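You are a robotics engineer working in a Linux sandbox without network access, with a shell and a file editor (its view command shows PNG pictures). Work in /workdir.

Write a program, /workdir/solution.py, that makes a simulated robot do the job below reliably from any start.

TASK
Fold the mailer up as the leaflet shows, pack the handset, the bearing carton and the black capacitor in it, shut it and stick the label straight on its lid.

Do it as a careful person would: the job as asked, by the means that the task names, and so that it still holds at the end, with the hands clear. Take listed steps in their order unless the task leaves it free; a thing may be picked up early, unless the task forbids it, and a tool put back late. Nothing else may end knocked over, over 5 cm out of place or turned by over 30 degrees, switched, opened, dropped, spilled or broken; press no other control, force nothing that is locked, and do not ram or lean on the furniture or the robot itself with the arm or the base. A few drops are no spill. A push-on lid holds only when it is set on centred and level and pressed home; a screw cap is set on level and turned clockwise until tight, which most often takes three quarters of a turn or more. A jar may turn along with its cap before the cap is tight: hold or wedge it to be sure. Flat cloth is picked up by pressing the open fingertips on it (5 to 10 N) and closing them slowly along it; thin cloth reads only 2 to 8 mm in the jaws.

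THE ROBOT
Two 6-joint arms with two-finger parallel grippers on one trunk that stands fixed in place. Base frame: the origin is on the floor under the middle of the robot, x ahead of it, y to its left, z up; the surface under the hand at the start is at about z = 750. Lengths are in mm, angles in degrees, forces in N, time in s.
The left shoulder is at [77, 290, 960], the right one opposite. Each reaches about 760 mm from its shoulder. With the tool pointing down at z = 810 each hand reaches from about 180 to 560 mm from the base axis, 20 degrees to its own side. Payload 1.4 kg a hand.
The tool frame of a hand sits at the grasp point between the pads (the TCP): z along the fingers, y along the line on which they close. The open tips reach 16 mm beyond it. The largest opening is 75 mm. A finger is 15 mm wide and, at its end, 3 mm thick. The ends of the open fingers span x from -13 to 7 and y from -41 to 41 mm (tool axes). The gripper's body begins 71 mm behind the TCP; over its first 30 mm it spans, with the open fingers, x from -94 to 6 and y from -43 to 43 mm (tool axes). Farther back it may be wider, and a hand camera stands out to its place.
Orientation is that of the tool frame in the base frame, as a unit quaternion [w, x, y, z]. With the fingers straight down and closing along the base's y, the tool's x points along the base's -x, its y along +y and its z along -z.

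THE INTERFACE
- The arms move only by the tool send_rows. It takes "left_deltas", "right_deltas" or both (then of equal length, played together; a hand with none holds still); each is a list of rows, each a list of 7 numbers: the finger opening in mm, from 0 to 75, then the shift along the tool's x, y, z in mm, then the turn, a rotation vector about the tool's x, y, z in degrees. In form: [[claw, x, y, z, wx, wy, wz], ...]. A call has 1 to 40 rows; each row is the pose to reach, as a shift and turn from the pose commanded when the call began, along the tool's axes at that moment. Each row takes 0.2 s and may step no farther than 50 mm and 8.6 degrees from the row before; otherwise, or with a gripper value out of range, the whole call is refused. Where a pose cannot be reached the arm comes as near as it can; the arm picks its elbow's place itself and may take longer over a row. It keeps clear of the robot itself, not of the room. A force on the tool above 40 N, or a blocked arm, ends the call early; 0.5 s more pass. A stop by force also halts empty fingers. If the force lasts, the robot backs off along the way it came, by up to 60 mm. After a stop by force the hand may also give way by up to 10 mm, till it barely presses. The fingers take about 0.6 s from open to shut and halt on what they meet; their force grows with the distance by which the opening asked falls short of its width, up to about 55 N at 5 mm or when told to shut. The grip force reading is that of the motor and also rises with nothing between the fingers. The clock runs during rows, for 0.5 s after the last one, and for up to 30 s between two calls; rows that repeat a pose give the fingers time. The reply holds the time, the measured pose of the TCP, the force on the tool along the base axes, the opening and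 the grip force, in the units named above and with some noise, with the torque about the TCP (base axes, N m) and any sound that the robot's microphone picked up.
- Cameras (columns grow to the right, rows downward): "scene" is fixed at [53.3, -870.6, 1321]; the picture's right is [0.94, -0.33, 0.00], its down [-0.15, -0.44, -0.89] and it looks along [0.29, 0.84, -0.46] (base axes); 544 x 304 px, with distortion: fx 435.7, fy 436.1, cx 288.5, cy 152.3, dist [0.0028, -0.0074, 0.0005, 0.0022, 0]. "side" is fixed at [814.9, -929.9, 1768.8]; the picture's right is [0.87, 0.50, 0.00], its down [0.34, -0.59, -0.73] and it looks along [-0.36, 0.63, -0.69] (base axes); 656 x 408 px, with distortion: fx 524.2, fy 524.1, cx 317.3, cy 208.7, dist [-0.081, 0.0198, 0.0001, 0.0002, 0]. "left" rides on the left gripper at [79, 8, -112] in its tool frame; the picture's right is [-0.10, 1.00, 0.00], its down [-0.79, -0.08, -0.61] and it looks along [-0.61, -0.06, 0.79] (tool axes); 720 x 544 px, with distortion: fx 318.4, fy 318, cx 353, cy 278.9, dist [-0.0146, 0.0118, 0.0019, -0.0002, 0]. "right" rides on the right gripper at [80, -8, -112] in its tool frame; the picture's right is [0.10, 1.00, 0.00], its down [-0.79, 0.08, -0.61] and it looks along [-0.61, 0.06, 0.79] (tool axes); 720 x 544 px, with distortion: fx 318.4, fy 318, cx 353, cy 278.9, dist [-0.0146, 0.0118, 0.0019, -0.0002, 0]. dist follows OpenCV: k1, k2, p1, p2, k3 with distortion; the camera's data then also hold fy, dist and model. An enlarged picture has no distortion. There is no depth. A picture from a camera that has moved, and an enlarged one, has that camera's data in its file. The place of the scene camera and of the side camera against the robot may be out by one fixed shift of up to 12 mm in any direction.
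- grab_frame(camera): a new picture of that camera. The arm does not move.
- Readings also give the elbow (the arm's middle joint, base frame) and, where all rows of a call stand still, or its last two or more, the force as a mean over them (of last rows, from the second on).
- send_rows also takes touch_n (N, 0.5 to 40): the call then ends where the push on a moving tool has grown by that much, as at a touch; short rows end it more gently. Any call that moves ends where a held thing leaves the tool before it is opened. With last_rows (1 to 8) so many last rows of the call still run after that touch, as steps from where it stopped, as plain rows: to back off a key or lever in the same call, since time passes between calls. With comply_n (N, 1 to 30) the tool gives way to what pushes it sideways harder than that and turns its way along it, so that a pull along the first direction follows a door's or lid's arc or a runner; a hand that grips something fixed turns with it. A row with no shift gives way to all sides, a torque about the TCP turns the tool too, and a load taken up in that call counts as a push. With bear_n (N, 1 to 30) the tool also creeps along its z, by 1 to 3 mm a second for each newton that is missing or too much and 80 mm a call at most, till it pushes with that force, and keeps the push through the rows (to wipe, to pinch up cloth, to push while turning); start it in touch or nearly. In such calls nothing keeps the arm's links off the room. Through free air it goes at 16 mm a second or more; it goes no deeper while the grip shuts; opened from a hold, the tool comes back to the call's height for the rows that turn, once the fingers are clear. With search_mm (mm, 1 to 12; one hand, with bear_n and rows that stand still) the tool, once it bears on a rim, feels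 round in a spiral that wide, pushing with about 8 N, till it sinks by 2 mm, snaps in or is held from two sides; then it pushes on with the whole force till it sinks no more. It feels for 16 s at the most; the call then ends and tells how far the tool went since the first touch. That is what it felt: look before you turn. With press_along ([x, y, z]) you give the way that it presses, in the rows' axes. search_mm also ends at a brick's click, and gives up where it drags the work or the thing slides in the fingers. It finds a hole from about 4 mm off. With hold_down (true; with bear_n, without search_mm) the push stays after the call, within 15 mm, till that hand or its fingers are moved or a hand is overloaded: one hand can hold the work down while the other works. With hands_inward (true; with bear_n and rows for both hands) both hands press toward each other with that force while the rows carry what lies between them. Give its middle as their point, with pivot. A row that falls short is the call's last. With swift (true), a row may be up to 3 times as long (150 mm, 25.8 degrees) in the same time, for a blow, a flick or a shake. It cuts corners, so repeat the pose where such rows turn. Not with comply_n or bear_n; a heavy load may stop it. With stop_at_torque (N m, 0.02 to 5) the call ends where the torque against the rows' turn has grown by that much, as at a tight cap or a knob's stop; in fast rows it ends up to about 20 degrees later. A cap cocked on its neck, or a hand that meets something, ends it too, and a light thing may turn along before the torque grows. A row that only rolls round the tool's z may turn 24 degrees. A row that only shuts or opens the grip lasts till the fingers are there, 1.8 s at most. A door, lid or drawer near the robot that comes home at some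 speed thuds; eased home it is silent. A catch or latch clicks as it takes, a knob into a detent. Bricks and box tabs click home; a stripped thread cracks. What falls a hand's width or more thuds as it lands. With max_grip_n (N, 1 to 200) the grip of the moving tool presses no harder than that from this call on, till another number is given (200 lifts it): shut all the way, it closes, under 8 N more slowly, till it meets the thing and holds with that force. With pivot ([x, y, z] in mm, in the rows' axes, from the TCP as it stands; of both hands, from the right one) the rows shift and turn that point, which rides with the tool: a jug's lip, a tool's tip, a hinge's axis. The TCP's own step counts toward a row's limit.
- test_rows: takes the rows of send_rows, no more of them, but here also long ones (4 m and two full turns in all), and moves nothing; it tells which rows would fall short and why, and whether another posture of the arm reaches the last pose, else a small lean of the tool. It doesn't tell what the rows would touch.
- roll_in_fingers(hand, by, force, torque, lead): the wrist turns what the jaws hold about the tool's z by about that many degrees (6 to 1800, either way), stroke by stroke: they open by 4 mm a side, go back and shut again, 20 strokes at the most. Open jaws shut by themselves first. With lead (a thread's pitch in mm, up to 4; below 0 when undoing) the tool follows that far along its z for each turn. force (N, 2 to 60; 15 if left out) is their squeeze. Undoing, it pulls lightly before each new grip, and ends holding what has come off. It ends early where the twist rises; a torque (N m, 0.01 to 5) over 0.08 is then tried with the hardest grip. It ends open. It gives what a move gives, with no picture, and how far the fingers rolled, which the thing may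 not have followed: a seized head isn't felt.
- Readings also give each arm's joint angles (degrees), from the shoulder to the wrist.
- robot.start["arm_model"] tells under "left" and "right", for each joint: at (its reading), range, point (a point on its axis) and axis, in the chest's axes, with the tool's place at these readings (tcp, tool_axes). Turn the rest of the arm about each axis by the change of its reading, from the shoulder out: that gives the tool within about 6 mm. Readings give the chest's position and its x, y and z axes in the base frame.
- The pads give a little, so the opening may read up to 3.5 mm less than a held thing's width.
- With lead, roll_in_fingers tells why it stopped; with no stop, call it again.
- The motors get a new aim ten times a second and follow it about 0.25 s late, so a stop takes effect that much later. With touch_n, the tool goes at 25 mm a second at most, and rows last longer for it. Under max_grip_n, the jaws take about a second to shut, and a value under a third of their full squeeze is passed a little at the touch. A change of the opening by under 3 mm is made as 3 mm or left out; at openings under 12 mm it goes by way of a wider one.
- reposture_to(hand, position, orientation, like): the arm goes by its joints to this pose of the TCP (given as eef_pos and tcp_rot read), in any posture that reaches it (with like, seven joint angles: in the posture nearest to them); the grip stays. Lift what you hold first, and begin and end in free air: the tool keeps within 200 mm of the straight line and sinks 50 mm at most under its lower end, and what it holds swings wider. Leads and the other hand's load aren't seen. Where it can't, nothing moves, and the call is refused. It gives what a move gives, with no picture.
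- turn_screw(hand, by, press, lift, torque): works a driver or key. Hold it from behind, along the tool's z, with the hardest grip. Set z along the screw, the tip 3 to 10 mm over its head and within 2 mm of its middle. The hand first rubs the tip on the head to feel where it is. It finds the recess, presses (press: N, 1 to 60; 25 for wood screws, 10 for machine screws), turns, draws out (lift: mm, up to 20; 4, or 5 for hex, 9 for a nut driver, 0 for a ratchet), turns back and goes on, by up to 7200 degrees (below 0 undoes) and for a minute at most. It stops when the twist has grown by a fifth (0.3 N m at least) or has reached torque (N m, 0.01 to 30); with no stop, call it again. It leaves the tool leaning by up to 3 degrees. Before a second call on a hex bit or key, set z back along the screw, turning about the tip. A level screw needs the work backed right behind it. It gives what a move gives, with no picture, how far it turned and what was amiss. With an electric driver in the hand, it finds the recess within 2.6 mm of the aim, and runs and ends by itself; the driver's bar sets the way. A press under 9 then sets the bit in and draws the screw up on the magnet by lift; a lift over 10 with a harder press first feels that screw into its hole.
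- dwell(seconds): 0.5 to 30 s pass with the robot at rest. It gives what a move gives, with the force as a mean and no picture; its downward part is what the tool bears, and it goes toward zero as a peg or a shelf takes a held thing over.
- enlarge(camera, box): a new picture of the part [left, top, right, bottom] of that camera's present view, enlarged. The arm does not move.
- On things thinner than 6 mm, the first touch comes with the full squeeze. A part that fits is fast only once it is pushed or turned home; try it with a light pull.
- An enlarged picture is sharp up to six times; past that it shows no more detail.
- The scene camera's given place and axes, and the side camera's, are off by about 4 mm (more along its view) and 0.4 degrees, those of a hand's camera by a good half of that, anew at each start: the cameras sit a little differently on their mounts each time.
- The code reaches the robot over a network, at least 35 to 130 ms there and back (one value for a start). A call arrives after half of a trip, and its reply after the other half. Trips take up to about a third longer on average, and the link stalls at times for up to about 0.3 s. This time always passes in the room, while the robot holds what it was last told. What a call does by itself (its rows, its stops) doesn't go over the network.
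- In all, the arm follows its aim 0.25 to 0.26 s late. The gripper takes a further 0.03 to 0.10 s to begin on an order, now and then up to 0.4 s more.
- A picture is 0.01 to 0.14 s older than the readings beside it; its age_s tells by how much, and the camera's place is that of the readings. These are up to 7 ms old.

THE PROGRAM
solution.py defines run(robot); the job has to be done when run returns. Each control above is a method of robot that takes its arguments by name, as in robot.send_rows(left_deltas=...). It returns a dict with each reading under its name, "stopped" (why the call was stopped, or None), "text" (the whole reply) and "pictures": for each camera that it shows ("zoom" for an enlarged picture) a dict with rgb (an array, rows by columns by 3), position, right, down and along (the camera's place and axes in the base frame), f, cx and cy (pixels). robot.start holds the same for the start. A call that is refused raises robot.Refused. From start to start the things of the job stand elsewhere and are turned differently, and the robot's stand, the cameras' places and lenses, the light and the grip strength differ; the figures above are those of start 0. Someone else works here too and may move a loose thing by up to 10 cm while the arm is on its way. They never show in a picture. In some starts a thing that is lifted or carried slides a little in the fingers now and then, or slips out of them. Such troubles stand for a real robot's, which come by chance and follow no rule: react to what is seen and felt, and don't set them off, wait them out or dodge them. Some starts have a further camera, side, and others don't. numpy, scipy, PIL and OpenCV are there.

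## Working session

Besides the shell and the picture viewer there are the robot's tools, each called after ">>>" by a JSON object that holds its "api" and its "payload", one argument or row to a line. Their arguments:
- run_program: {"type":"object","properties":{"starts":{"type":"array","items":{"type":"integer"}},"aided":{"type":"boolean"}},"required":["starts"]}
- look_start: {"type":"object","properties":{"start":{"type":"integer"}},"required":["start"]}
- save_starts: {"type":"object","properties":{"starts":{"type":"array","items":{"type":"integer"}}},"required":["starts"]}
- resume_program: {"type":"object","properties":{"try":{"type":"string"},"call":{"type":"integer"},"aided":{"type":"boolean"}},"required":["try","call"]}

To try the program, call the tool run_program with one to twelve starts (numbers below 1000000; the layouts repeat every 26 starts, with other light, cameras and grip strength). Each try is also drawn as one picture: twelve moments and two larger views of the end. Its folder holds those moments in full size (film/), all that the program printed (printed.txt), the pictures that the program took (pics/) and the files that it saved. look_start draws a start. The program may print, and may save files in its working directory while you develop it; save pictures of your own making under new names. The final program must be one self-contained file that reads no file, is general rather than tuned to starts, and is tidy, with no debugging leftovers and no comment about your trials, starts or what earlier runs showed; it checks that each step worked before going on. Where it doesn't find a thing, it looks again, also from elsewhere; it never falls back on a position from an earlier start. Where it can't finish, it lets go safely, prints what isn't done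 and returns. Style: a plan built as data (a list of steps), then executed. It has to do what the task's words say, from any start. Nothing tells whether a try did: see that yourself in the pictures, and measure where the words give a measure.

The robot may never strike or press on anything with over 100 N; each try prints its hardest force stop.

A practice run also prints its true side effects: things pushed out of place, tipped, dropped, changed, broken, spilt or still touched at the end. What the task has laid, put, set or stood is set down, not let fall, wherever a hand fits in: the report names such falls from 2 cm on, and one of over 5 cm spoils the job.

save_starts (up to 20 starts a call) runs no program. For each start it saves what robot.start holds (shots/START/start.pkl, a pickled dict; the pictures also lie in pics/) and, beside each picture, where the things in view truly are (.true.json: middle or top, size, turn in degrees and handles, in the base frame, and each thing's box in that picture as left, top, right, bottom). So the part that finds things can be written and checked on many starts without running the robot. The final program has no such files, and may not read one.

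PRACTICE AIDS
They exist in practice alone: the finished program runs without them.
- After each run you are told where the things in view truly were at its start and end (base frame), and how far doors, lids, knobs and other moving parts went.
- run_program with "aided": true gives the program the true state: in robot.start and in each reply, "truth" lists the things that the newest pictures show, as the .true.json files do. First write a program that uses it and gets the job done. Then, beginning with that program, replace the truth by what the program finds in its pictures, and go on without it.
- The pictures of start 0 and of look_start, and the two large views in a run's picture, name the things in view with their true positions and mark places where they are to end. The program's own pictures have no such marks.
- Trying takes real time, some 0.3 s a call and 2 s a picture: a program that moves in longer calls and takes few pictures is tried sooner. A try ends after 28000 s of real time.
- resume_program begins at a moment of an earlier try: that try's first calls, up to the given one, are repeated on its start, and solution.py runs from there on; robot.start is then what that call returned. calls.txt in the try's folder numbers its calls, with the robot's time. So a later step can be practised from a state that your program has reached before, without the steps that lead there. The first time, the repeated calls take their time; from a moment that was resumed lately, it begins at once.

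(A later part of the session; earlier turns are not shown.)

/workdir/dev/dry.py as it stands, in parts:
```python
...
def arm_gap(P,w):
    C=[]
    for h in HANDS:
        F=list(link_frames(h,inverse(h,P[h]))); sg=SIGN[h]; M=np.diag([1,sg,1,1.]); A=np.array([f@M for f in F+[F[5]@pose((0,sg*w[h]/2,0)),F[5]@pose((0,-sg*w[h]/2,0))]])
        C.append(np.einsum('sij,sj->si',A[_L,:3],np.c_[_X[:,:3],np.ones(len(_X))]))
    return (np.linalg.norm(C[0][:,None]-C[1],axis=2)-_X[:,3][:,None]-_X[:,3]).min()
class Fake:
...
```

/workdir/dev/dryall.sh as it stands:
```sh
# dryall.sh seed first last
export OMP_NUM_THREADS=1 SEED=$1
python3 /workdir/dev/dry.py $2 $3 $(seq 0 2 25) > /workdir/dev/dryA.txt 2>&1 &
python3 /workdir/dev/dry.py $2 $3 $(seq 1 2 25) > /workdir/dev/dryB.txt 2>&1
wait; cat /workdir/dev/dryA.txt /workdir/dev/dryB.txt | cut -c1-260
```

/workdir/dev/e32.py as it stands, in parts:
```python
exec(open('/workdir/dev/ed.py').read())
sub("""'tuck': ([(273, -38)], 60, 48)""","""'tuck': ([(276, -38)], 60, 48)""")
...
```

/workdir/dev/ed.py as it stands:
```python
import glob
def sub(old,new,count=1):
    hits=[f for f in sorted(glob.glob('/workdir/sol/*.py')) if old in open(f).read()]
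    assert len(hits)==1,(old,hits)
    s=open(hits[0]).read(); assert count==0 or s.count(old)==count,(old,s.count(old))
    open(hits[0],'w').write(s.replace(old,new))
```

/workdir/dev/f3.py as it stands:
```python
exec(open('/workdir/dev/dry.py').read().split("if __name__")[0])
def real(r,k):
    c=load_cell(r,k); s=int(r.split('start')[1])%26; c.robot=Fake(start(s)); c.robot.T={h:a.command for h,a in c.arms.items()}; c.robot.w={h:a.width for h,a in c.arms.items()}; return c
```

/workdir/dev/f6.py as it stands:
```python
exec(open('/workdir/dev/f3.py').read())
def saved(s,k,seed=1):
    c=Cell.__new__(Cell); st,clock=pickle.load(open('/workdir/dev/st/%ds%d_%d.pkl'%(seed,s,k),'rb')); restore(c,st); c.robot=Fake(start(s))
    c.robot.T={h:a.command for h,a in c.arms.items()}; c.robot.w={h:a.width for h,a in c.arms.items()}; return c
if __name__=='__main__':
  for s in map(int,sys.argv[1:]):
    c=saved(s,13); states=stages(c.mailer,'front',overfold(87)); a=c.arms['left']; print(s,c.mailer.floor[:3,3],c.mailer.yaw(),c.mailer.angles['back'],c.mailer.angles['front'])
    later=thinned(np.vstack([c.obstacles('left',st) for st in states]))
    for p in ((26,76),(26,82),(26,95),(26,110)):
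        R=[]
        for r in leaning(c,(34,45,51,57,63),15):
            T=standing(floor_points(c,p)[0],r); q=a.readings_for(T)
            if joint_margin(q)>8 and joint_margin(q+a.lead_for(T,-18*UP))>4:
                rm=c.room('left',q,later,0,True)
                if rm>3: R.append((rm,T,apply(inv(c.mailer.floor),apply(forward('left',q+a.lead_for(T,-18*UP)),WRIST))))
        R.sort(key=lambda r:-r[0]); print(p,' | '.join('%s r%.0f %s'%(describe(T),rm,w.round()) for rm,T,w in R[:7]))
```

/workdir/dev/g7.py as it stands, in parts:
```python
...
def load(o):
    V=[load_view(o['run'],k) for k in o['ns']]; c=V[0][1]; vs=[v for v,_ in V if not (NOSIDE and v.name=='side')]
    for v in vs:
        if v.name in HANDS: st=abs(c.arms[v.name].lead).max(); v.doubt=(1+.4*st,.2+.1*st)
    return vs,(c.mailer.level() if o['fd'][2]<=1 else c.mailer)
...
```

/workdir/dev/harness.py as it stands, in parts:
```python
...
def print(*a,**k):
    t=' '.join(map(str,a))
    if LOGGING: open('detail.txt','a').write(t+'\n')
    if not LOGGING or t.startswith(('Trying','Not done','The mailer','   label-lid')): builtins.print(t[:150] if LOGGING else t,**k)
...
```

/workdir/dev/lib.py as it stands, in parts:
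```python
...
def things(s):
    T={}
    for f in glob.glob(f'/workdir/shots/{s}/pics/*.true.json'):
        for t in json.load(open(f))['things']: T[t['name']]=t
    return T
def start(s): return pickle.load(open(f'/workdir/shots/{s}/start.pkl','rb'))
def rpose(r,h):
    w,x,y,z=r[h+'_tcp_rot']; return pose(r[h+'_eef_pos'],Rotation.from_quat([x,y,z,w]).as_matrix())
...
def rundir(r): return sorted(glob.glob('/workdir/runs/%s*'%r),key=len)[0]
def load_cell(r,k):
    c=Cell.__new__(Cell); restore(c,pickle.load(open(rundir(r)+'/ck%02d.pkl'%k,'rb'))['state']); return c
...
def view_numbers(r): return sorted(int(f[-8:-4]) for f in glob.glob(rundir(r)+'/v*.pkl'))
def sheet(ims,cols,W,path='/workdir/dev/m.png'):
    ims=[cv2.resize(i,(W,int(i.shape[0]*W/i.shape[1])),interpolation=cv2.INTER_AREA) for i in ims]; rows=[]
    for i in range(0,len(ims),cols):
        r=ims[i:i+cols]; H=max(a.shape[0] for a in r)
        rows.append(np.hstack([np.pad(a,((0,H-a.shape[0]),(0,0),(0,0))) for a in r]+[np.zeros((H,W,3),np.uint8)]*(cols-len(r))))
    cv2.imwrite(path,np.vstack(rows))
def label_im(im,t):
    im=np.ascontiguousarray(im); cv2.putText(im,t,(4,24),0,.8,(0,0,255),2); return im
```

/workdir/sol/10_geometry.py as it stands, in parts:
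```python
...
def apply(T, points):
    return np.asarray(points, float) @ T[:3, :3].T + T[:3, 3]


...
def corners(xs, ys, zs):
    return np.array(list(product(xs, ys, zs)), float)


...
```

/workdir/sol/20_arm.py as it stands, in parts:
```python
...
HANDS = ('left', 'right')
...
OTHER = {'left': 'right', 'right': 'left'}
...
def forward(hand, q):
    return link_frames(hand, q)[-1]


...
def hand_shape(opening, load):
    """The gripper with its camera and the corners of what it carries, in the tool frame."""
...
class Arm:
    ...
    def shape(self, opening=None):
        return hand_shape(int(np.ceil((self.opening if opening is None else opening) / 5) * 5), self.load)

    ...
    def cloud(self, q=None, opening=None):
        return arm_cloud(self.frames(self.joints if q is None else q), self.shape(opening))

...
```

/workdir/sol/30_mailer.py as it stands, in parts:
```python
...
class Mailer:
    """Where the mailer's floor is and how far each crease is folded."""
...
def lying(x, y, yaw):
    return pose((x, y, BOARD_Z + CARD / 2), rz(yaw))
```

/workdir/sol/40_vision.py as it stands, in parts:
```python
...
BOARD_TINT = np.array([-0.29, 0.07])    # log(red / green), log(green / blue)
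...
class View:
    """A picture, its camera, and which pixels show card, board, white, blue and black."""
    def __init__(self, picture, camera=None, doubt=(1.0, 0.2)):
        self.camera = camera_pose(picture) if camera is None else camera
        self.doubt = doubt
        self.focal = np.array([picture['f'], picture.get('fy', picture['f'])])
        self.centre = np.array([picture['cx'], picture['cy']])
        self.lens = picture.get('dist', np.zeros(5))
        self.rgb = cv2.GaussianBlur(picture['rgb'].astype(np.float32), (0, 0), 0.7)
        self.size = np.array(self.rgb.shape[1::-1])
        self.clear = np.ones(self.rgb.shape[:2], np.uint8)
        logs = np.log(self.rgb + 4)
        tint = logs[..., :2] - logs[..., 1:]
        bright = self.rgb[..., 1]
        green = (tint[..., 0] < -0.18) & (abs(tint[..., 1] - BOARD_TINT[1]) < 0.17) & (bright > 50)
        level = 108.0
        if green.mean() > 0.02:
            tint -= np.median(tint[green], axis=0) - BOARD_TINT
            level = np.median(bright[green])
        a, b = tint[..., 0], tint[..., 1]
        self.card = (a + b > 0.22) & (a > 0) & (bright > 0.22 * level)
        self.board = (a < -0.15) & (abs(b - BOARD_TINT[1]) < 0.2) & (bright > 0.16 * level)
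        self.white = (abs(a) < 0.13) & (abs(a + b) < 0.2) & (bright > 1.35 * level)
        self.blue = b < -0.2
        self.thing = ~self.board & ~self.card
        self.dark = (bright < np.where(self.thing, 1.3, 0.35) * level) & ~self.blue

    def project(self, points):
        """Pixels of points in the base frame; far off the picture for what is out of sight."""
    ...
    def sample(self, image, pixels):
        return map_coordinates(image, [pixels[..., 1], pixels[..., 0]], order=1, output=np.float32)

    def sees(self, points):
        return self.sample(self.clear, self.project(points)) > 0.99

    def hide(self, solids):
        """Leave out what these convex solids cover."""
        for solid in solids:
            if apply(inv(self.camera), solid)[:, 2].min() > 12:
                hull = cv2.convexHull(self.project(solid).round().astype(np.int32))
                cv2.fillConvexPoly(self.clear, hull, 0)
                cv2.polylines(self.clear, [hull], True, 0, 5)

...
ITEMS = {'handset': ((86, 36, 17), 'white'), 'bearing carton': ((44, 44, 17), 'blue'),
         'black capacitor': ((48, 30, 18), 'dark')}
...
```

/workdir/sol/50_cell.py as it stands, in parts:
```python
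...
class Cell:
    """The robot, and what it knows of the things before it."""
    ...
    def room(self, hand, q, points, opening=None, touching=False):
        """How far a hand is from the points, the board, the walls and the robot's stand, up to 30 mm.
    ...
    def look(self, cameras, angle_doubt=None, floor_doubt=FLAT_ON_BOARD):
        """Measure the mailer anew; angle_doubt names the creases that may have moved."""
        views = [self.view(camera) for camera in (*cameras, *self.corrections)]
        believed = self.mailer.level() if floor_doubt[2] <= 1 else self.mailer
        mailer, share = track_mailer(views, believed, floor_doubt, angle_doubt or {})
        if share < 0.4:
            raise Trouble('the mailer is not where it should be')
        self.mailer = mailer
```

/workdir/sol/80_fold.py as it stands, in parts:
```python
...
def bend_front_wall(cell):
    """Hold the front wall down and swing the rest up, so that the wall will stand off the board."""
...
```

View /workdir/dev/m.png

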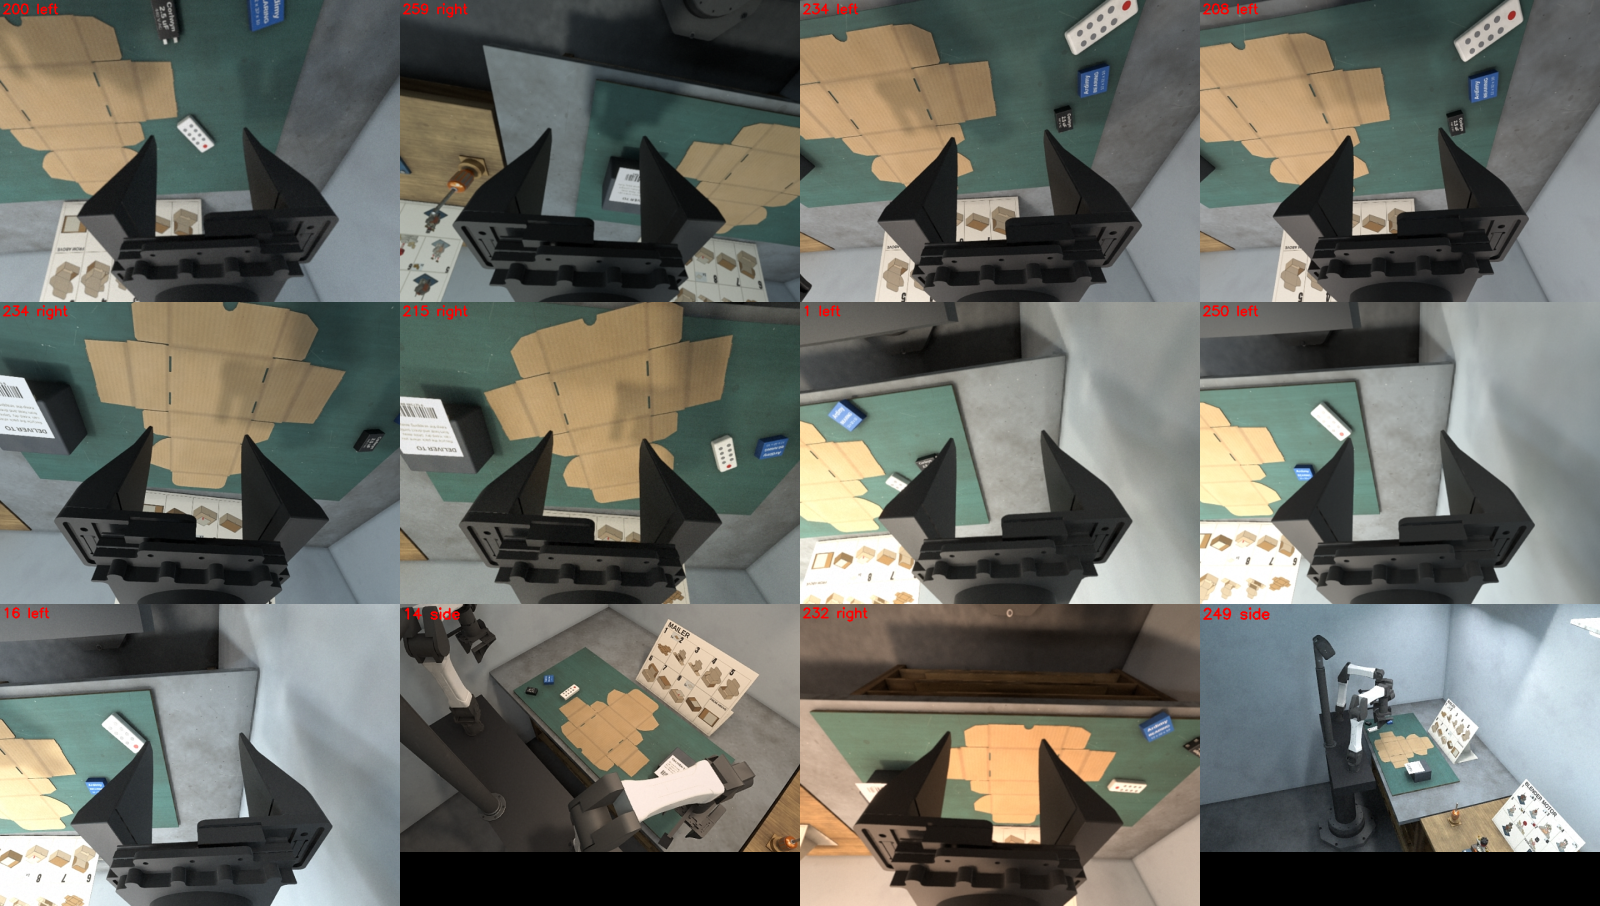

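```bash
cd /workdir; cat > dev/r8.py <<'EOF'
exec(open('/workdir/dev/lib.py').read())
for a in sys.argv[1:]:
    if a.endswith('.py'): exec(open(a).read())
R=[]; ims=[]
for s in sorted(map(int,os.listdir('shots'))):
    st=start(s); T=things(s); M=T['mailer']; F=lying(*M['centre'][:2],M['yaw']+90); m=Mailer(F)
    card=apply(F,corners(np.arange(-80,200,12),np.arange(-55,56,12),(0,)))
    L=T['label']['centre']; G=corners(np.arange(L[0]-150,L[0]+230,12),np.arange(L[1]+120,L[1]+720,12),(762,))
    d=cKDTree(np.vstack([m.cloud()[:,:2]]+[[T[n]['centre'][:2]] for n in ITEMS if n in T])).query(G[:,:2])[0]; G=G[d>50]
    c=Cell(Fake(st)) if 0 else None
    for k,p in st['pictures'].items():
        v=View(p); lg=np.log(v.rgb+4); t=lg[...,:2]-lg[...,1:]
        if k in HANDS:
            Tt=rpose(st,k); v.hide([apply(Tt,part) for part in hand_shape(75,()).parts])
        g=G[v.sees(G)]; cd=card[v.sees(card)]
        if len(g)<40: continue
        px=v.project(g); tb=np.array([v.sample(t[...,j],px) for j in (0,1)]).T; tb=tb[tb[:,0]<np.percentile(tb[:,0],50)+.02]
        R.append((s,k,*np.median(tb,0),v.sample(v.board,px).mean(),v.sample(v.card,v.project(cd)).mean() if len(cd)>20 else 1,(v.card&(v.clear>0)).mean(),*np.median(t.reshape(-1,2),0)))
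A=np.array([r[2:] for r in R]); np.set_printoptions(precision=2); print(np.percentile(A,(0,1,5,50,95,99,100),axis=0))
for r in sorted(R,key=lambda r:r[4])[:5]+sorted(R,key=lambda r:-r[2])[:4]+sorted(R,key=lambda r:-r[6])[:3]:
    print(r[:2],np.array(r[2:])); v=View(start(r[0])['pictures'][r[1]]); ims+=[label_im(v.rgb[:,:,::-1].clip(0,255).astype(np.uint8),'%d %s'%r[:2]),np.dstack([v.blue|v.white,v.board|v.white,v.card|v.white]).astype(np.uint8)*255]
sheet(ims,6,320)
EOF
python3 dev/r8.py; python3 - <<'EOF'
exec(open('/workdir/dev/lib.py').read())
r='082_start29'; print([(n,int(np.percentile(d['pic']['rgb'][...,1],97))) for n in view_numbers(r)[:70] for d in [pickle.load(open(rundir(r)+'/v%04d.pkl'%n,'rb'))] if d['name']=='scene'])
print(np.percentile(load_cell(r,3).fixed['scene']['rgb'][...,1],97))
EOF
```

```text
[[-0.4  -0.04  0.18  0.02  0.02 -0.14 -0.08]
 [-0.38 -0.01  0.38  0.25  0.04 -0.11 -0.06]
 [-0.36  0.01  0.68  0.8   0.04 -0.09 -0.05]
 [-0.3   0.07  0.94  1.    0.1  -0.04  0.01]
 [-0.24  0.13  1.    1.    0.2   0.01  0.08]
 [-0.21  0.16  1.    1.    0.23  0.03  0.12]
 [-0.05  0.21  1.    1.    0.48  0.15  0.16]]
(232, 'right') [-0.13  0.21  0.18  1.    0.48  0.15  0.16]
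(233, 'side') [-0.05 -0.03  0.33  0.43  0.03 -0.07 -0.06]
(214, 'scene') [-0.26  0.1   0.36  0.98  0.04 -0.05  0.02]
(240, 'side') [-0.06  0.06  0.38  0.86  0.07 -0.05  0.01]
(11, 'side') [-0.23  0.09  0.4   0.9   0.08  0.01 -0.  ]
(233, 'side') [-0.05 -0.03  0.33  0.43  0.03 -0.07 -0.06]
(240, 'side') [-0.06  0.06  0.38  0.86  0.07 -0.05  0.01]
(232, 'right') [-0.13  0.21  0.18  1.    0.48  0.15  0.16]
(3, 'right') [-0.21  0.11  0.4   0.99  0.21  0.01  0.1 ]
(232, 'right') [-0.13  0.21  0.18  1.    0.48  0.15  0.16]
(7, 'right') [-0.25  0.1   0.97  1.    0.26  0.03  0.09]
(234, 'right') [-0.34  0.05  0.9   1.    0.25 -0.07  0.04]
[(51, 89), (74, 89), (101, 93), (110, 93), (121, 92), (158, 89), (185, 94), (189, 94), (203, 89), (208, 89), (243, 89), (251, 89), (256, 89), (266, 90), (280, 89)]
83.0
```

View /workdir/dev/m.png

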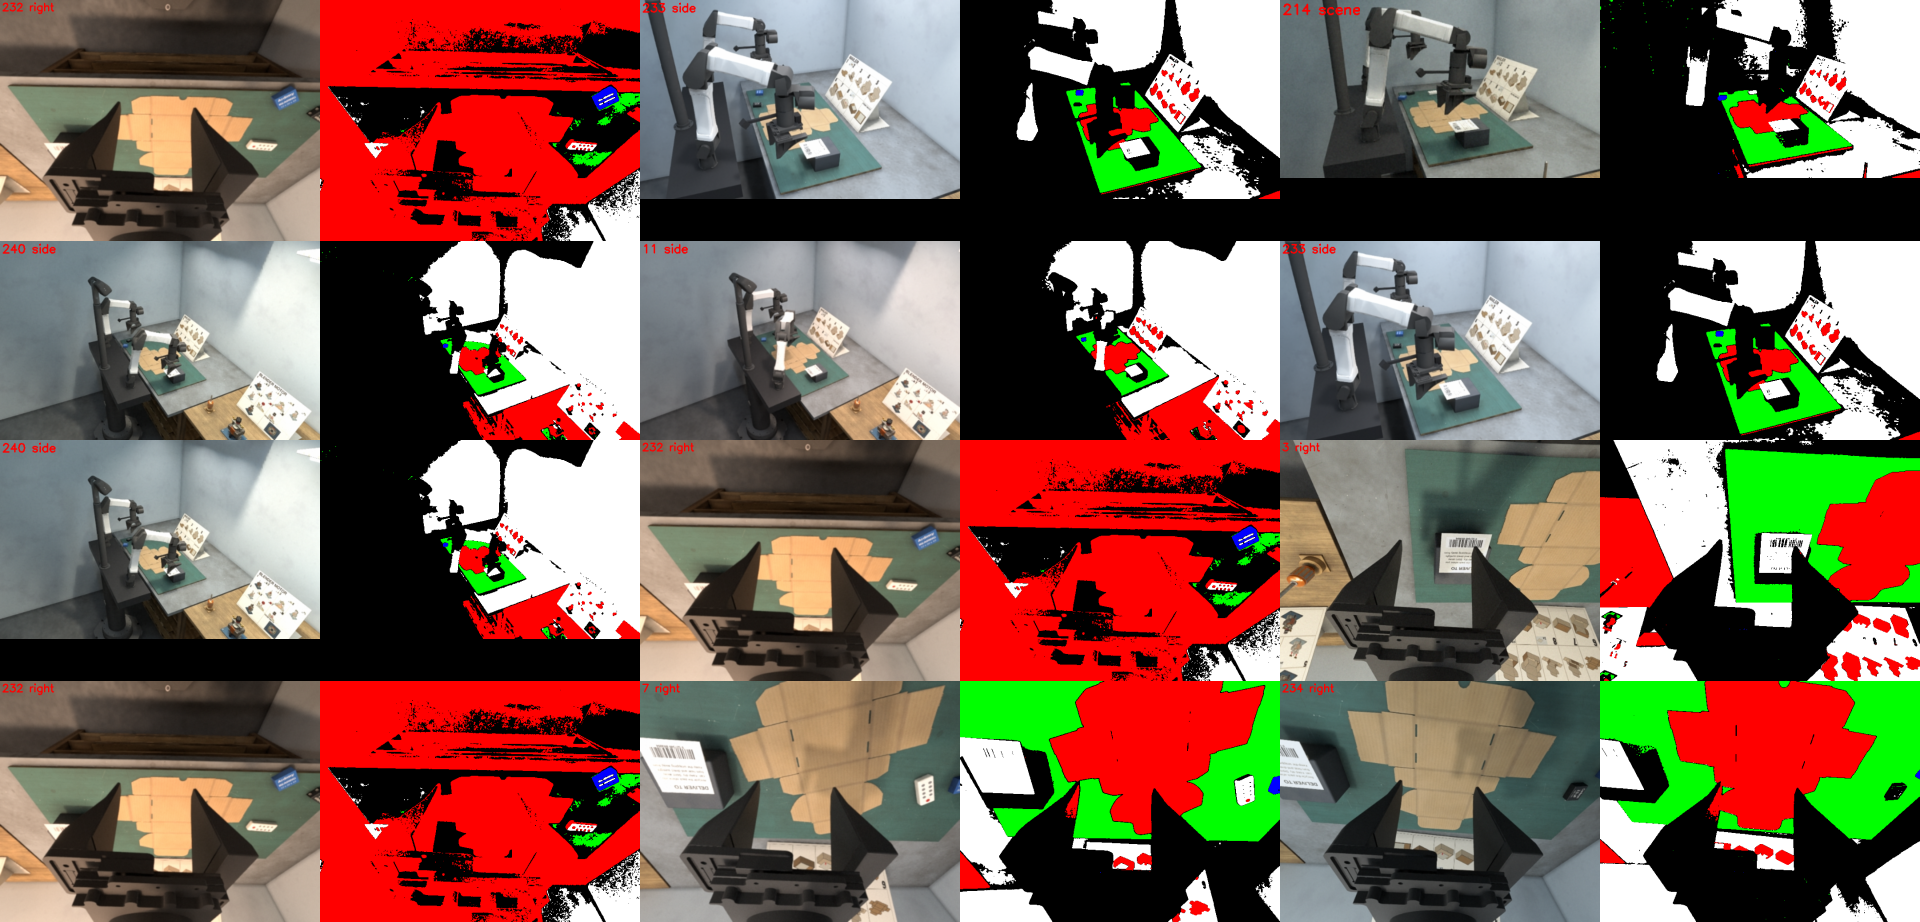

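```bash
cd /workdir; export OMP_NUM_THREADS=1; cat > dev/e33.py <<'EOF'
exec(open('/workdir/dev/ed.py').read())
sub('''        self.size = np.array(self.rgb.shape[1::-1])
''','''        self.rgb *= max(1, 170 / np.percentile(self.rgb[::4, ::4, 1], 97).clip(20, None))
        self.size = np.array(self.rgb.shape[1::-1])
''')
sub('''        green = (tint[..., 0] < -0.18) & (abs(tint[..., 1] - BOARD_TINT[1]) < 0.17) & (bright > 50)
''','''        green = (tint[..., 1] - tint[..., 0] > 0.24) & (tint[..., 0] < -0.07) & (bright > 40)
''')
EOF
cat > dev/r9.py <<'EOF'
exec(open('/workdir/dev/lib.py').read())
D=[]
for r in ('082_start29','082_start12','081_start5','082_start22','082_start50','081_start1'):
    for n in view_numbers(r)[::4]:
        d=pickle.load(open(rundir(r)+'/v%04d.pkl'%n,'rb')); rgb=cv2.GaussianBlur(d['pic']['rgb'].astype(np.float32),(0,0),.7); lg=np.log(rgb+4); t=lg[...,:2]-lg[...,1:]; br=rgb[...,1]
        g0=(t[...,0]<-.18)&(abs(t[...,1]-.07)<.17)&(br>50); g1=(t[...,1]-t[...,0]>.24)&(t[...,0]<-.07)&(br>40)
        if g0.mean()>.02 and g1.mean()>.02: D.append((*(np.median(t[g1],0)-np.median(t[g0],0)),np.median(br[g1])/np.median(br[g0])))
        elif (g0.mean()>.02)!=(g1.mean()>.02) and not (r=='082_start29' and d['name']=='scene'): print(r,n,d['name'],g0.mean(),g1.mean())
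np.set_printoptions(precision=3); print(len(D),np.percentile(D,(0,2,50,98,100),axis=0))
EOF
python3 dev/r9.py; python3 dev/e33.py; python3 dev/r8.py | head -12; python3 dev/r6.py; python3 dev/h5.py
```

```text
082_start50 407 right 0.013324652777777777 0.022750714869281045
364 [[-0.011 -0.01   0.783]
 [-0.006 -0.002  0.929]
 [ 0.     0.     0.998]
 [ 0.002  0.     1.002]
 [ 0.004  0.002  1.029]]
[[-0.4  -0.04  0.33  0.    0.02 -0.14 -0.08]
 [-0.38 -0.01  0.41  0.26  0.04 -0.11 -0.06]
 [-0.36  0.01  0.69  0.8   0.04 -0.09 -0.05]
 [-0.3   0.07  0.94  1.    0.1  -0.04  0.01]
 [-0.24  0.13  1.    1.    0.19  0.01  0.08]
 [-0.21  0.16  1.    1.    0.22  0.03  0.12]
 [-0.05  0.21  1.    1.    0.26  0.15  0.16]]
(233, 'side') [-0.05 -0.03  0.33  0.43  0.03 -0.07 -0.06]
(214, 'scene') [-0.26  0.1   0.37  0.98  0.04 -0.05  0.02]
(240, 'side') [-0.06  0.06  0.38  0.86  0.07 -0.05  0.01]
(3, 'right') [-0.21  0.11  0.4   0.99  0.21  0.01  0.1 ]
(211, 'right') [-0.31  0.03  0.42  0.99  0.21 -0.06  0.01]
72 true pooled [0.49, 0.57, 0.65, 0.7] best view [0.62, 0.68, 0.76, 0.8]
21 wrong pooled [0.19, 0.45, 0.65, 0.87] best view [0.26, 0.58, 0.73, 0.92]
082_start50 [696, 697, 698] 0.49 [(178, 444), (165, 319), (126, 204)]
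082_start50 [980, 981, 982, 983] 0.56 [(354, 624), (146, 384), (276, 407), (411, 624)]
082_start29 [856, 857, 858] 0.56 [(209, 499), (274, 489), (231, 304)]
082_start29 [795, 796, 797] 0.57 [(219, 454), (280, 509), (248, 326)]
082_start29 [922, 923, 924] 0.58 [(230, 506), (265, 481), (224, 304)]
082_start29 [1057, 1058, 1059, 1060] 0.59 [(328, 571), (186, 355), (348, 628), (293, 376)]
082_start50 [829, 830, 831, 832] 0.6 [(307, 584), (296, 487), (256, 372), (347, 530)]
082_start33 [1155, 1156, 1157, 1158] 0.61 [(116, 230), (88, 185), (349, 537), (307, 429)]
082_start29 [1140, 1141, 1142, 1143] 0.62 [(102, 197), (379, 452), (233, 492), (125, 159)]
082_start50 [932, 933, 934] 0.62 [(239, 490), (289, 419), (428, 646)]
handset          far  n 64 along 1.5/6.7 across 0.9/3.9 yaw 0.4/1.8 match min 0.50 p10 0.87 med 0.96 | neg p90 0.34 max 0.48
handset          near n 24 along 2.0/8.7 across 1.5/3.1 yaw 0.5/1.6 match min 0.64 p10 0.88 med 0.93 | neg p90 0.29 max 0.40
handset          box  n  7 along 0.5/1.1 across 1.0/2.2 yaw 0.3/1.0 match min 0.95 p10 0.96 med 0.97 | neg p90 0.33 max 0.36
bearing carton   far  n 66 along 1.1/5.0 across 1.0/3.3 yaw 0.5/1.7 match min 0.84 p10 0.91 med 0.97 | neg p90 0.14 max 0.34
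bearing carton   near n 18 along 1.3/3.4 across 1.4/2.9 yaw 0.6/1.6 match min 0.79 p10 0.91 med 0.98 | neg p90 0.21 max 0.24
bearing carton   box  n 22 along 0.6/2.3 across 0.8/2.4 yaw 0.6/2.1 match min 0.78 p10 0.90 med 0.92 | neg p90 0.21 max 0.31
black capacitor  far  n 35 along 3.4/7.8 across 1.3/4.7 yaw 0.4/4.4 match min 0.75 p10 0.81 med 0.89 | neg p90 0.25 max 0.36
black capacitor  near n 12 along 1.2/8.0 across 1.0/2.7 yaw 0.4/4.1 match min 0.74 p10 0.76 med 0.95 | neg p90 0.08 max 0.24
black capacitor  box  n 22 along 1.3/3.3 across 1.2/2.4 yaw 1.6/5.4 match min 0.64 p10 0.66 med 0.75 | neg p90 0.20 max 0.43
```

```bash
cd /workdir; sed -i 's/        if share < 0.4:/        if share < 0.35:/' sol/50_cell.py; grep -n "share < " sol/*.py; cat mk.py; (bash dev/dryall.sh 5 3 56 > dev/dry5.txt 2>&1 &) ; python3 -c "
from PIL import Image; print(Image.open('/workdir/runs/082_start29/film.png').size)"
```

```text
sol/50_cell.py:383:        if share < 0.35:
"""mk.py [final] [stop=K] [from=RUNDIR:K] [extra.py ...] -> solution.py"""
import sys,glob,pickle,re
a=sys.argv[1:]; out='\n\n'.join(open(f).read() for f in sorted(glob.glob('/workdir/sol/*.py')))
if 'final' in a:
    out=''.join(l for l in out.splitlines(True) if not re.match(r"\s+(snap\(|tipinfo\(|report\(|print\('   )",l))
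else:
    o=dict(x.split('=') for x in a if '=' in x); R=None
    if 'from' in o:
        r,k=o['from'].split(':'); R=(r,int(k)); f='/workdir/runs/%s/ck%02d.pkl'%R
        print('resume try',r,'call',pickle.load(open(f,'rb'))['n'])
    out+=open('/workdir/dev/harness.py').read()+'\nRESUME=%r\nSTOP=%s\nTRIES=%s\n'%(R,o.get('stop'),o.get('tries',2))
    for x in a:
        if x.endswith('.py'): out+=open(x).read()
compile(out,'s','exec'); open('/workdir/solution.py','w').write(out)
(1280, 1000)
```

View /workdir/runs/082_start29/film.png

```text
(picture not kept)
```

```bash
cd /workdir; python3 mk.py final; grep -n "snap\|tipinfo\|report\|print(\|truth\|open(\|pickle" solution.py; python3 -m pyflakes solution.py 2>&1 | head; awk 'length>140' solution.py | wc -l; wc -l solution.py; python3 - <<'EOF'
import ast,re
s=open('/workdir/solution.py').read(); t=ast.parse(s)
names=[n.name for n in ast.walk(t) if isinstance(n,(ast.FunctionDef,ast.ClassDef))]+[x.id for n in t.body if isinstance(n,ast.Assign) for tg in n.targets for x in ast.walk(tg) if isinstance(x,ast.Name)]
print('unused',[n for n in names if len(re.findall(r'\b%s\b'%n,s))<2])
import collections; print('dups',[k for k,v in collections.Counter([n.name for n in t.body if isinstance(n,(ast.FunctionDef,ast.ClassDef))]).items() if v>1])
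EOF
sleep 540; cat dev/dryA.txt dev/dryB.txt | cut -c1-200
```

```text
2252:def footprint(name, T):
2338:        points = footprint(name, T)[:, :2]
2363:    return [name for name, T in cell.items.items() if area.query(footprint(name, T)[:, :2])[0].min() < 15]
2372:    return apply(inv(cell.mailer.floor), footprint(name, cell.items[name]))[:, :2]
2814:            print(f'Trying to {stage.job}: {trouble}')
2826:            print('Not done: ' + '; '.join(later.job for later in PLAN[number:]) + '.')
2829:        print('The mailer is folded, packed, shut and labelled.')
python3.13: No module named pyflakes
3
2832 solution.py
unused []
dups []
    aside handset False [257. 289.] [410. 250.] 90
0 ok t800 cpu 63 refusals 0 [427.1 -24.1 762.8] 0
    aside black capacitor True [346. 245.] [335. 325.] 90
2 ok t795 cpu 67 refusals 0 [425.    1.8 762.8] 4
    aside bearing carton True [320. 214.] [350. 295.] 90
4 ok t801 cpu 64 refusals 0 [428.1   7.1 762.8] -2
6 ok t806 cpu 60 refusals 0 [422.6   1.1 762.8] 2
    aside handset True [471. 241.] [455. 295.] 90
    aside bearing carton True [366. 227.] [545. 295.] 90
8 ok t834 cpu 62 refusals 0 [432.1  35.2 762.8] 1
    aside bearing carton True [353. 157.] [365. 295.] 90
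    aside black capacitor True [438. 197.] [545. 295.] 90
10 ok t841 cpu 64 refusals 0 [422.1  -8.3 762.8] 0
    aside handset True [482. 153.] [410. 250.] 0
    aside black capacitor True [294.  61.] [515. 235.] 90
12 ok t845 cpu 70 refusals 0 [433.5 -44.8 762.8] -1
    aside handset True [478. 259.] [530. 310.] 90
14 ok t835 cpu 65 refusals 0 [419.5  -1.  762.8] 0
    aside handset True [478. 202.] [485. 295.] 90
1 ok t818 cpu 68 refusals 0 [425.7  17.5 762.8] 3
    aside black capacitor False [239. 320.] [455. 295.] 90
3 ok t821 cpu 68 refusals 0 [424.4  -4.4 762.8] 2
    aside bearing carton True [278. 113.] [470. 295.] 90
5 ok t809 cpu 68 refusals 0 [425.9 -15.8 762.8] -1
    aside handset True [429. 160.] [320. 265.] 90
7 ok t804 cpu 59 refusals 0 [422.6 -17.  762.8] -2
9 ok t820 cpu 56 refusals 0 [421.6   0.  762.8] 1
    aside handset True [429. 310.] [470. 355.] 90
11 FAILED 8 bend_front_wall falls short: row 8: the arm would meet the other arm ['bend_front_wall', 'come_down', 'approach', 'travel', 'drive'] [341.9  72.8] -12
    aside handset True [440. 227.] [410. 295.] 90
    aside black capacitor True [284. 148.] [485. 295.] 90
13 ok t823 cpu 62 refusals 0 [423.9  23.8 762.8] 0
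    aside handset False [304. 232.] [410. 295.] 90
15 ok t824 cpu 67 refusals 0 [430.6  -4.1 762.8] 2
    aside bearing carton True [259. 199.] [350. 310.] 90
    aside black capacitor True [472. 187.] [515. 295.] 90
    aside handset True [431. 287.] [440. 325.] 90
17 ok t881 cpu 67 refusals 0 [428.    0.9 762.8] 1
```

```bash
cd /workdir; grep -n "def bend_front_wall" -B42 -A32 sol/80_fold.py; sleep 200; cat dev/dry5.txt | grep -v aside | cut -c1-200 | tail -30
```

```text
159-
160-def tip_blank(cell):
161-    """Press the overhanging corner down, so that the lid rises off the board."""
162-    spot = (-108, -72, CARD / 2)
163-    flat, high = cell.mailer, tipped(cell, SEESAW_TILT)
164-    T = pin_pose(cell, 'right', [flat.point('front', *spot)], [high], leans=(0, 12, 24, 34), without=('other hand',))
165-    park(cell, 'right')
166-    cell.travel('left', cell.vantage('left', high.point('lid', 130, 60), 280, heading=-70, lean=40, mailer=tipped(cell, 30),
167-                                     beside=swept_by(cell, 'right', [T, raised(T, 25)])))
168-    come_down(cell, 'right', T, 1)
169-    lowered = pose(high.point('front', *spot) - flat.point('front', *spot)) @ T
170-    push_through(cell, 'right', [lowered], [-4 * UP], speed=20)
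171-    cell.mailer = high
172-    cell.look(['left'], floor_doubt=(8, 8, 10, 2, 7, 3))
173-
174-
175-def drawn_in(cell):
176-    return pose((max(0, 250 - cell.edge), 0, 0))
177-
178-
179-def laid_flat(cell):
180-    """The tipped blank with its floor back on the board, clear of the robot's stand."""
181-    normal = cell.mailer.floor[:3, 2]
182-    back = about((cell.edge, cell.mailer.floor[1, 3], BOARD_Z), turn(np.degrees(np.cross(normal, UP))))
183-    return cell.mailer.moved(drawn_in(cell) @ back).level()
184-
185-
186-def hinged(flat, angle):
187-    """The blank swung up about its front crease."""
188-    return Mailer(flat.floor @ about(PANELS['front'][1], ry(-angle)), flat.angles | {'front': angle})
189-
190-
191-def take_wing(cell):
192-    """Take the raised blank by its left wing, with a grip that can swing it far up."""
193-    flat = laid_flat(cell)
194-    plan = lambda bend: pinch_poses(cell, 'left', 'left wing', WING_SPOT, [cell.mailer, hinged(flat, 28), hinged(flat, bend)],
195-                                    range(-100, -39, 3), [27], [-1], 75, ('other hand',))
196-    pinch(cell, 'left', first_way(plan, FRONT_BENDS)[1], 75)
197-    cell.mailer = cell.mailer.folded({'left wing': 27})
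198-    lift_off(cell, 'right')
199-
200-
201:def bend_front_wall(cell):
202-    """Hold the front wall down and swing the rest up, so that the wall will stand off the board."""
203-    flat, follow = laid_flat(cell), holding(cell, 'left', 'left wing')
204-    cell.mailer = hinged(flat, 16)
205-    cell.glide('left', [follow(cell.mailer)])
206-
207-    def plan(bend):
208-        states = [hinged(flat, angle) for angle in np.linspace(16, bend, 5)]
209-        poses = [follow(state) for state in states]
210-        if joint_margin(cell.arms['left'].readings_for(poses[-1])) < 2:
211-            raise Trouble('the left hand cannot swing the blank up')
212-        spots = [flat.point('front', -70, y, CARD / 2) for y in (45, 25)]
213-        return states, poses, pin_pose(cell, 'right', spots, states, beside=swept_by(cell, 'left', poses))
214-
215-    states, poses, pin = first_way(plan, FRONT_BENDS)
216-    come_down(cell, 'right', pin, PIN_FORCE + 2)
217-    cell.glide('left', poses[1:], [2.7 * state.floor[:3, 2] for state in states[1:]], wait=3)
218-    cell.glide('left', poses[:1:-1], ZERO, 90)
219-    lift_off(cell, 'right')
220-    cell.glide('left', poses[1:2])
221-    cell.mailer = states[1].folded({'front': sprung_back(states[-1].angles['front']) - 2})
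222-
223-
224-def carry(cell, hand, panel, wish, suits, lift=35):
225-    """Carry the mailer by a held panel to the free place that is nearest to a wish (x, y, yaw) and suits."""
226-    arm, start, follow = cell.arms[hand], cell.mailer, holding(cell, hand, panel)
227-    here = place_of(start)
228-    moved = lambda place: start.moved(lying(*place) @ inv(lying(*here)))
229-    things = cKDTree(cell.obstacles(hand, without=('other hand', *PANELS)))
230-    cloud = apply(inv(lying(*here)), thinned(np.vstack([start.cloud(), Mailer(lying(*here), start.angles).cloud()]), 10))
231-    room = lambda floor: things.query(apply(floor, cloud), distance_upper_bound=30)[0].min()
232-    least = min(12, room(lying(*here)) - 2)
233-    places = [here] + [place for place in product(wish[0] + np.arange(-45, 46, 15), wish[1] + np.arange(-120, 121, 15),
```

```bash
cd /workdir; sleep 120; cat dev/dry5.txt | grep -v aside | cut -c1-200 | grep -v " ok "; grep -c " ok " dev/dry5.txt; cat > dev/r10.py <<'EOF'
exec(open('/workdir/dev/f6.py').read().split("if __name__")[0])
_route=Cell.route
def route(s,hand,goal,points,wanted=12,tries=700):
    p=_route(s,hand,goal,points,wanted,tries); a=s.arms[hand]; way=[a.goal,*p]; o=s.arms[OTHER[hand]]
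    G=[(arm_gap({hand:forward(hand,q),o.hand:o.command},{hand:a.opening,o.hand:o.opening}),s.room(hand,q,o.cloud())) for x,y in zip(way,way[1:]) for q in np.linspace(x,y,12)]
    print('  wanted',wanted,len(p),'gap/room at worst',np.array(min(G)),'start',np.array(G[0]),'goal',np.array(G[-1]))
    return p
Cell.route=route
for i in range(6):
    c=saved(11,8,5)
    try: bend_front_wall(c); print('ok')
    except Trouble as e: print(e)
EOF
python3 dev/r10.py
```

```text
11 FAILED 8 bend_front_wall falls short: row 8: the arm would meet the other arm ['bend_front_wall', 'come_down', 'approach', 'travel', 'drive'] [341.9  72.8] -12
25
  wanted 12 2 gap/room at worst [-9.  25.9] start [90.4 12. ] goal [-9.  25.9]
  wanted 28 2 gap/room at worst [-9.  25.9] start [88.8 11.2] goal [-9.  25.9]
falls short: row 6: the arm would meet the other arm
  wanted 12 2 gap/room at worst [-9.  25.9] start [90.4 12. ] goal [-9.  25.9]
  wanted 28 2 gap/room at worst [-9.  25.9] start [88.8 11.2] goal [-9.  25.9]
falls short: row 8: the arm would meet the other arm
  wanted 12 2 gap/room at worst [-9.  25.9] start [90.4 12. ] goal [-9.  25.9]
  wanted 28 2 gap/room at worst [-9.  25.9] start [88.8 11.2] goal [-9.  25.9]
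falls short: row 10: the arm would meet the other arm
  wanted 12 2 gap/room at worst [-9.  25.9] start [90.4 12. ] goal [-9.  25.9]
  wanted 28 2 gap/room at worst [-9.  25.9] start [88.8 11.2] goal [-9.  25.9]
falls short: row 10: the arm would meet the other arm
  wanted 12 2 gap/room at worst [-9.2 23.3] start [90.4 12. ] goal [-9.  25.9]
  wanted 28 2 gap/room at worst [-9.  25.9] start [88.8 11.2] goal [-9.  25.9]
falls short: row 9: the arm would meet the other arm
  wanted 12 2 gap/room at worst [-9.  25.9] start [90.4 12. ] goal [-9.  25.9]
  wanted 28 2 gap/room at worst [-9.  25.9] start [88.8 11.2] goal [-9.  25.9]
falls short: row 9: the arm would meet the other arm
```

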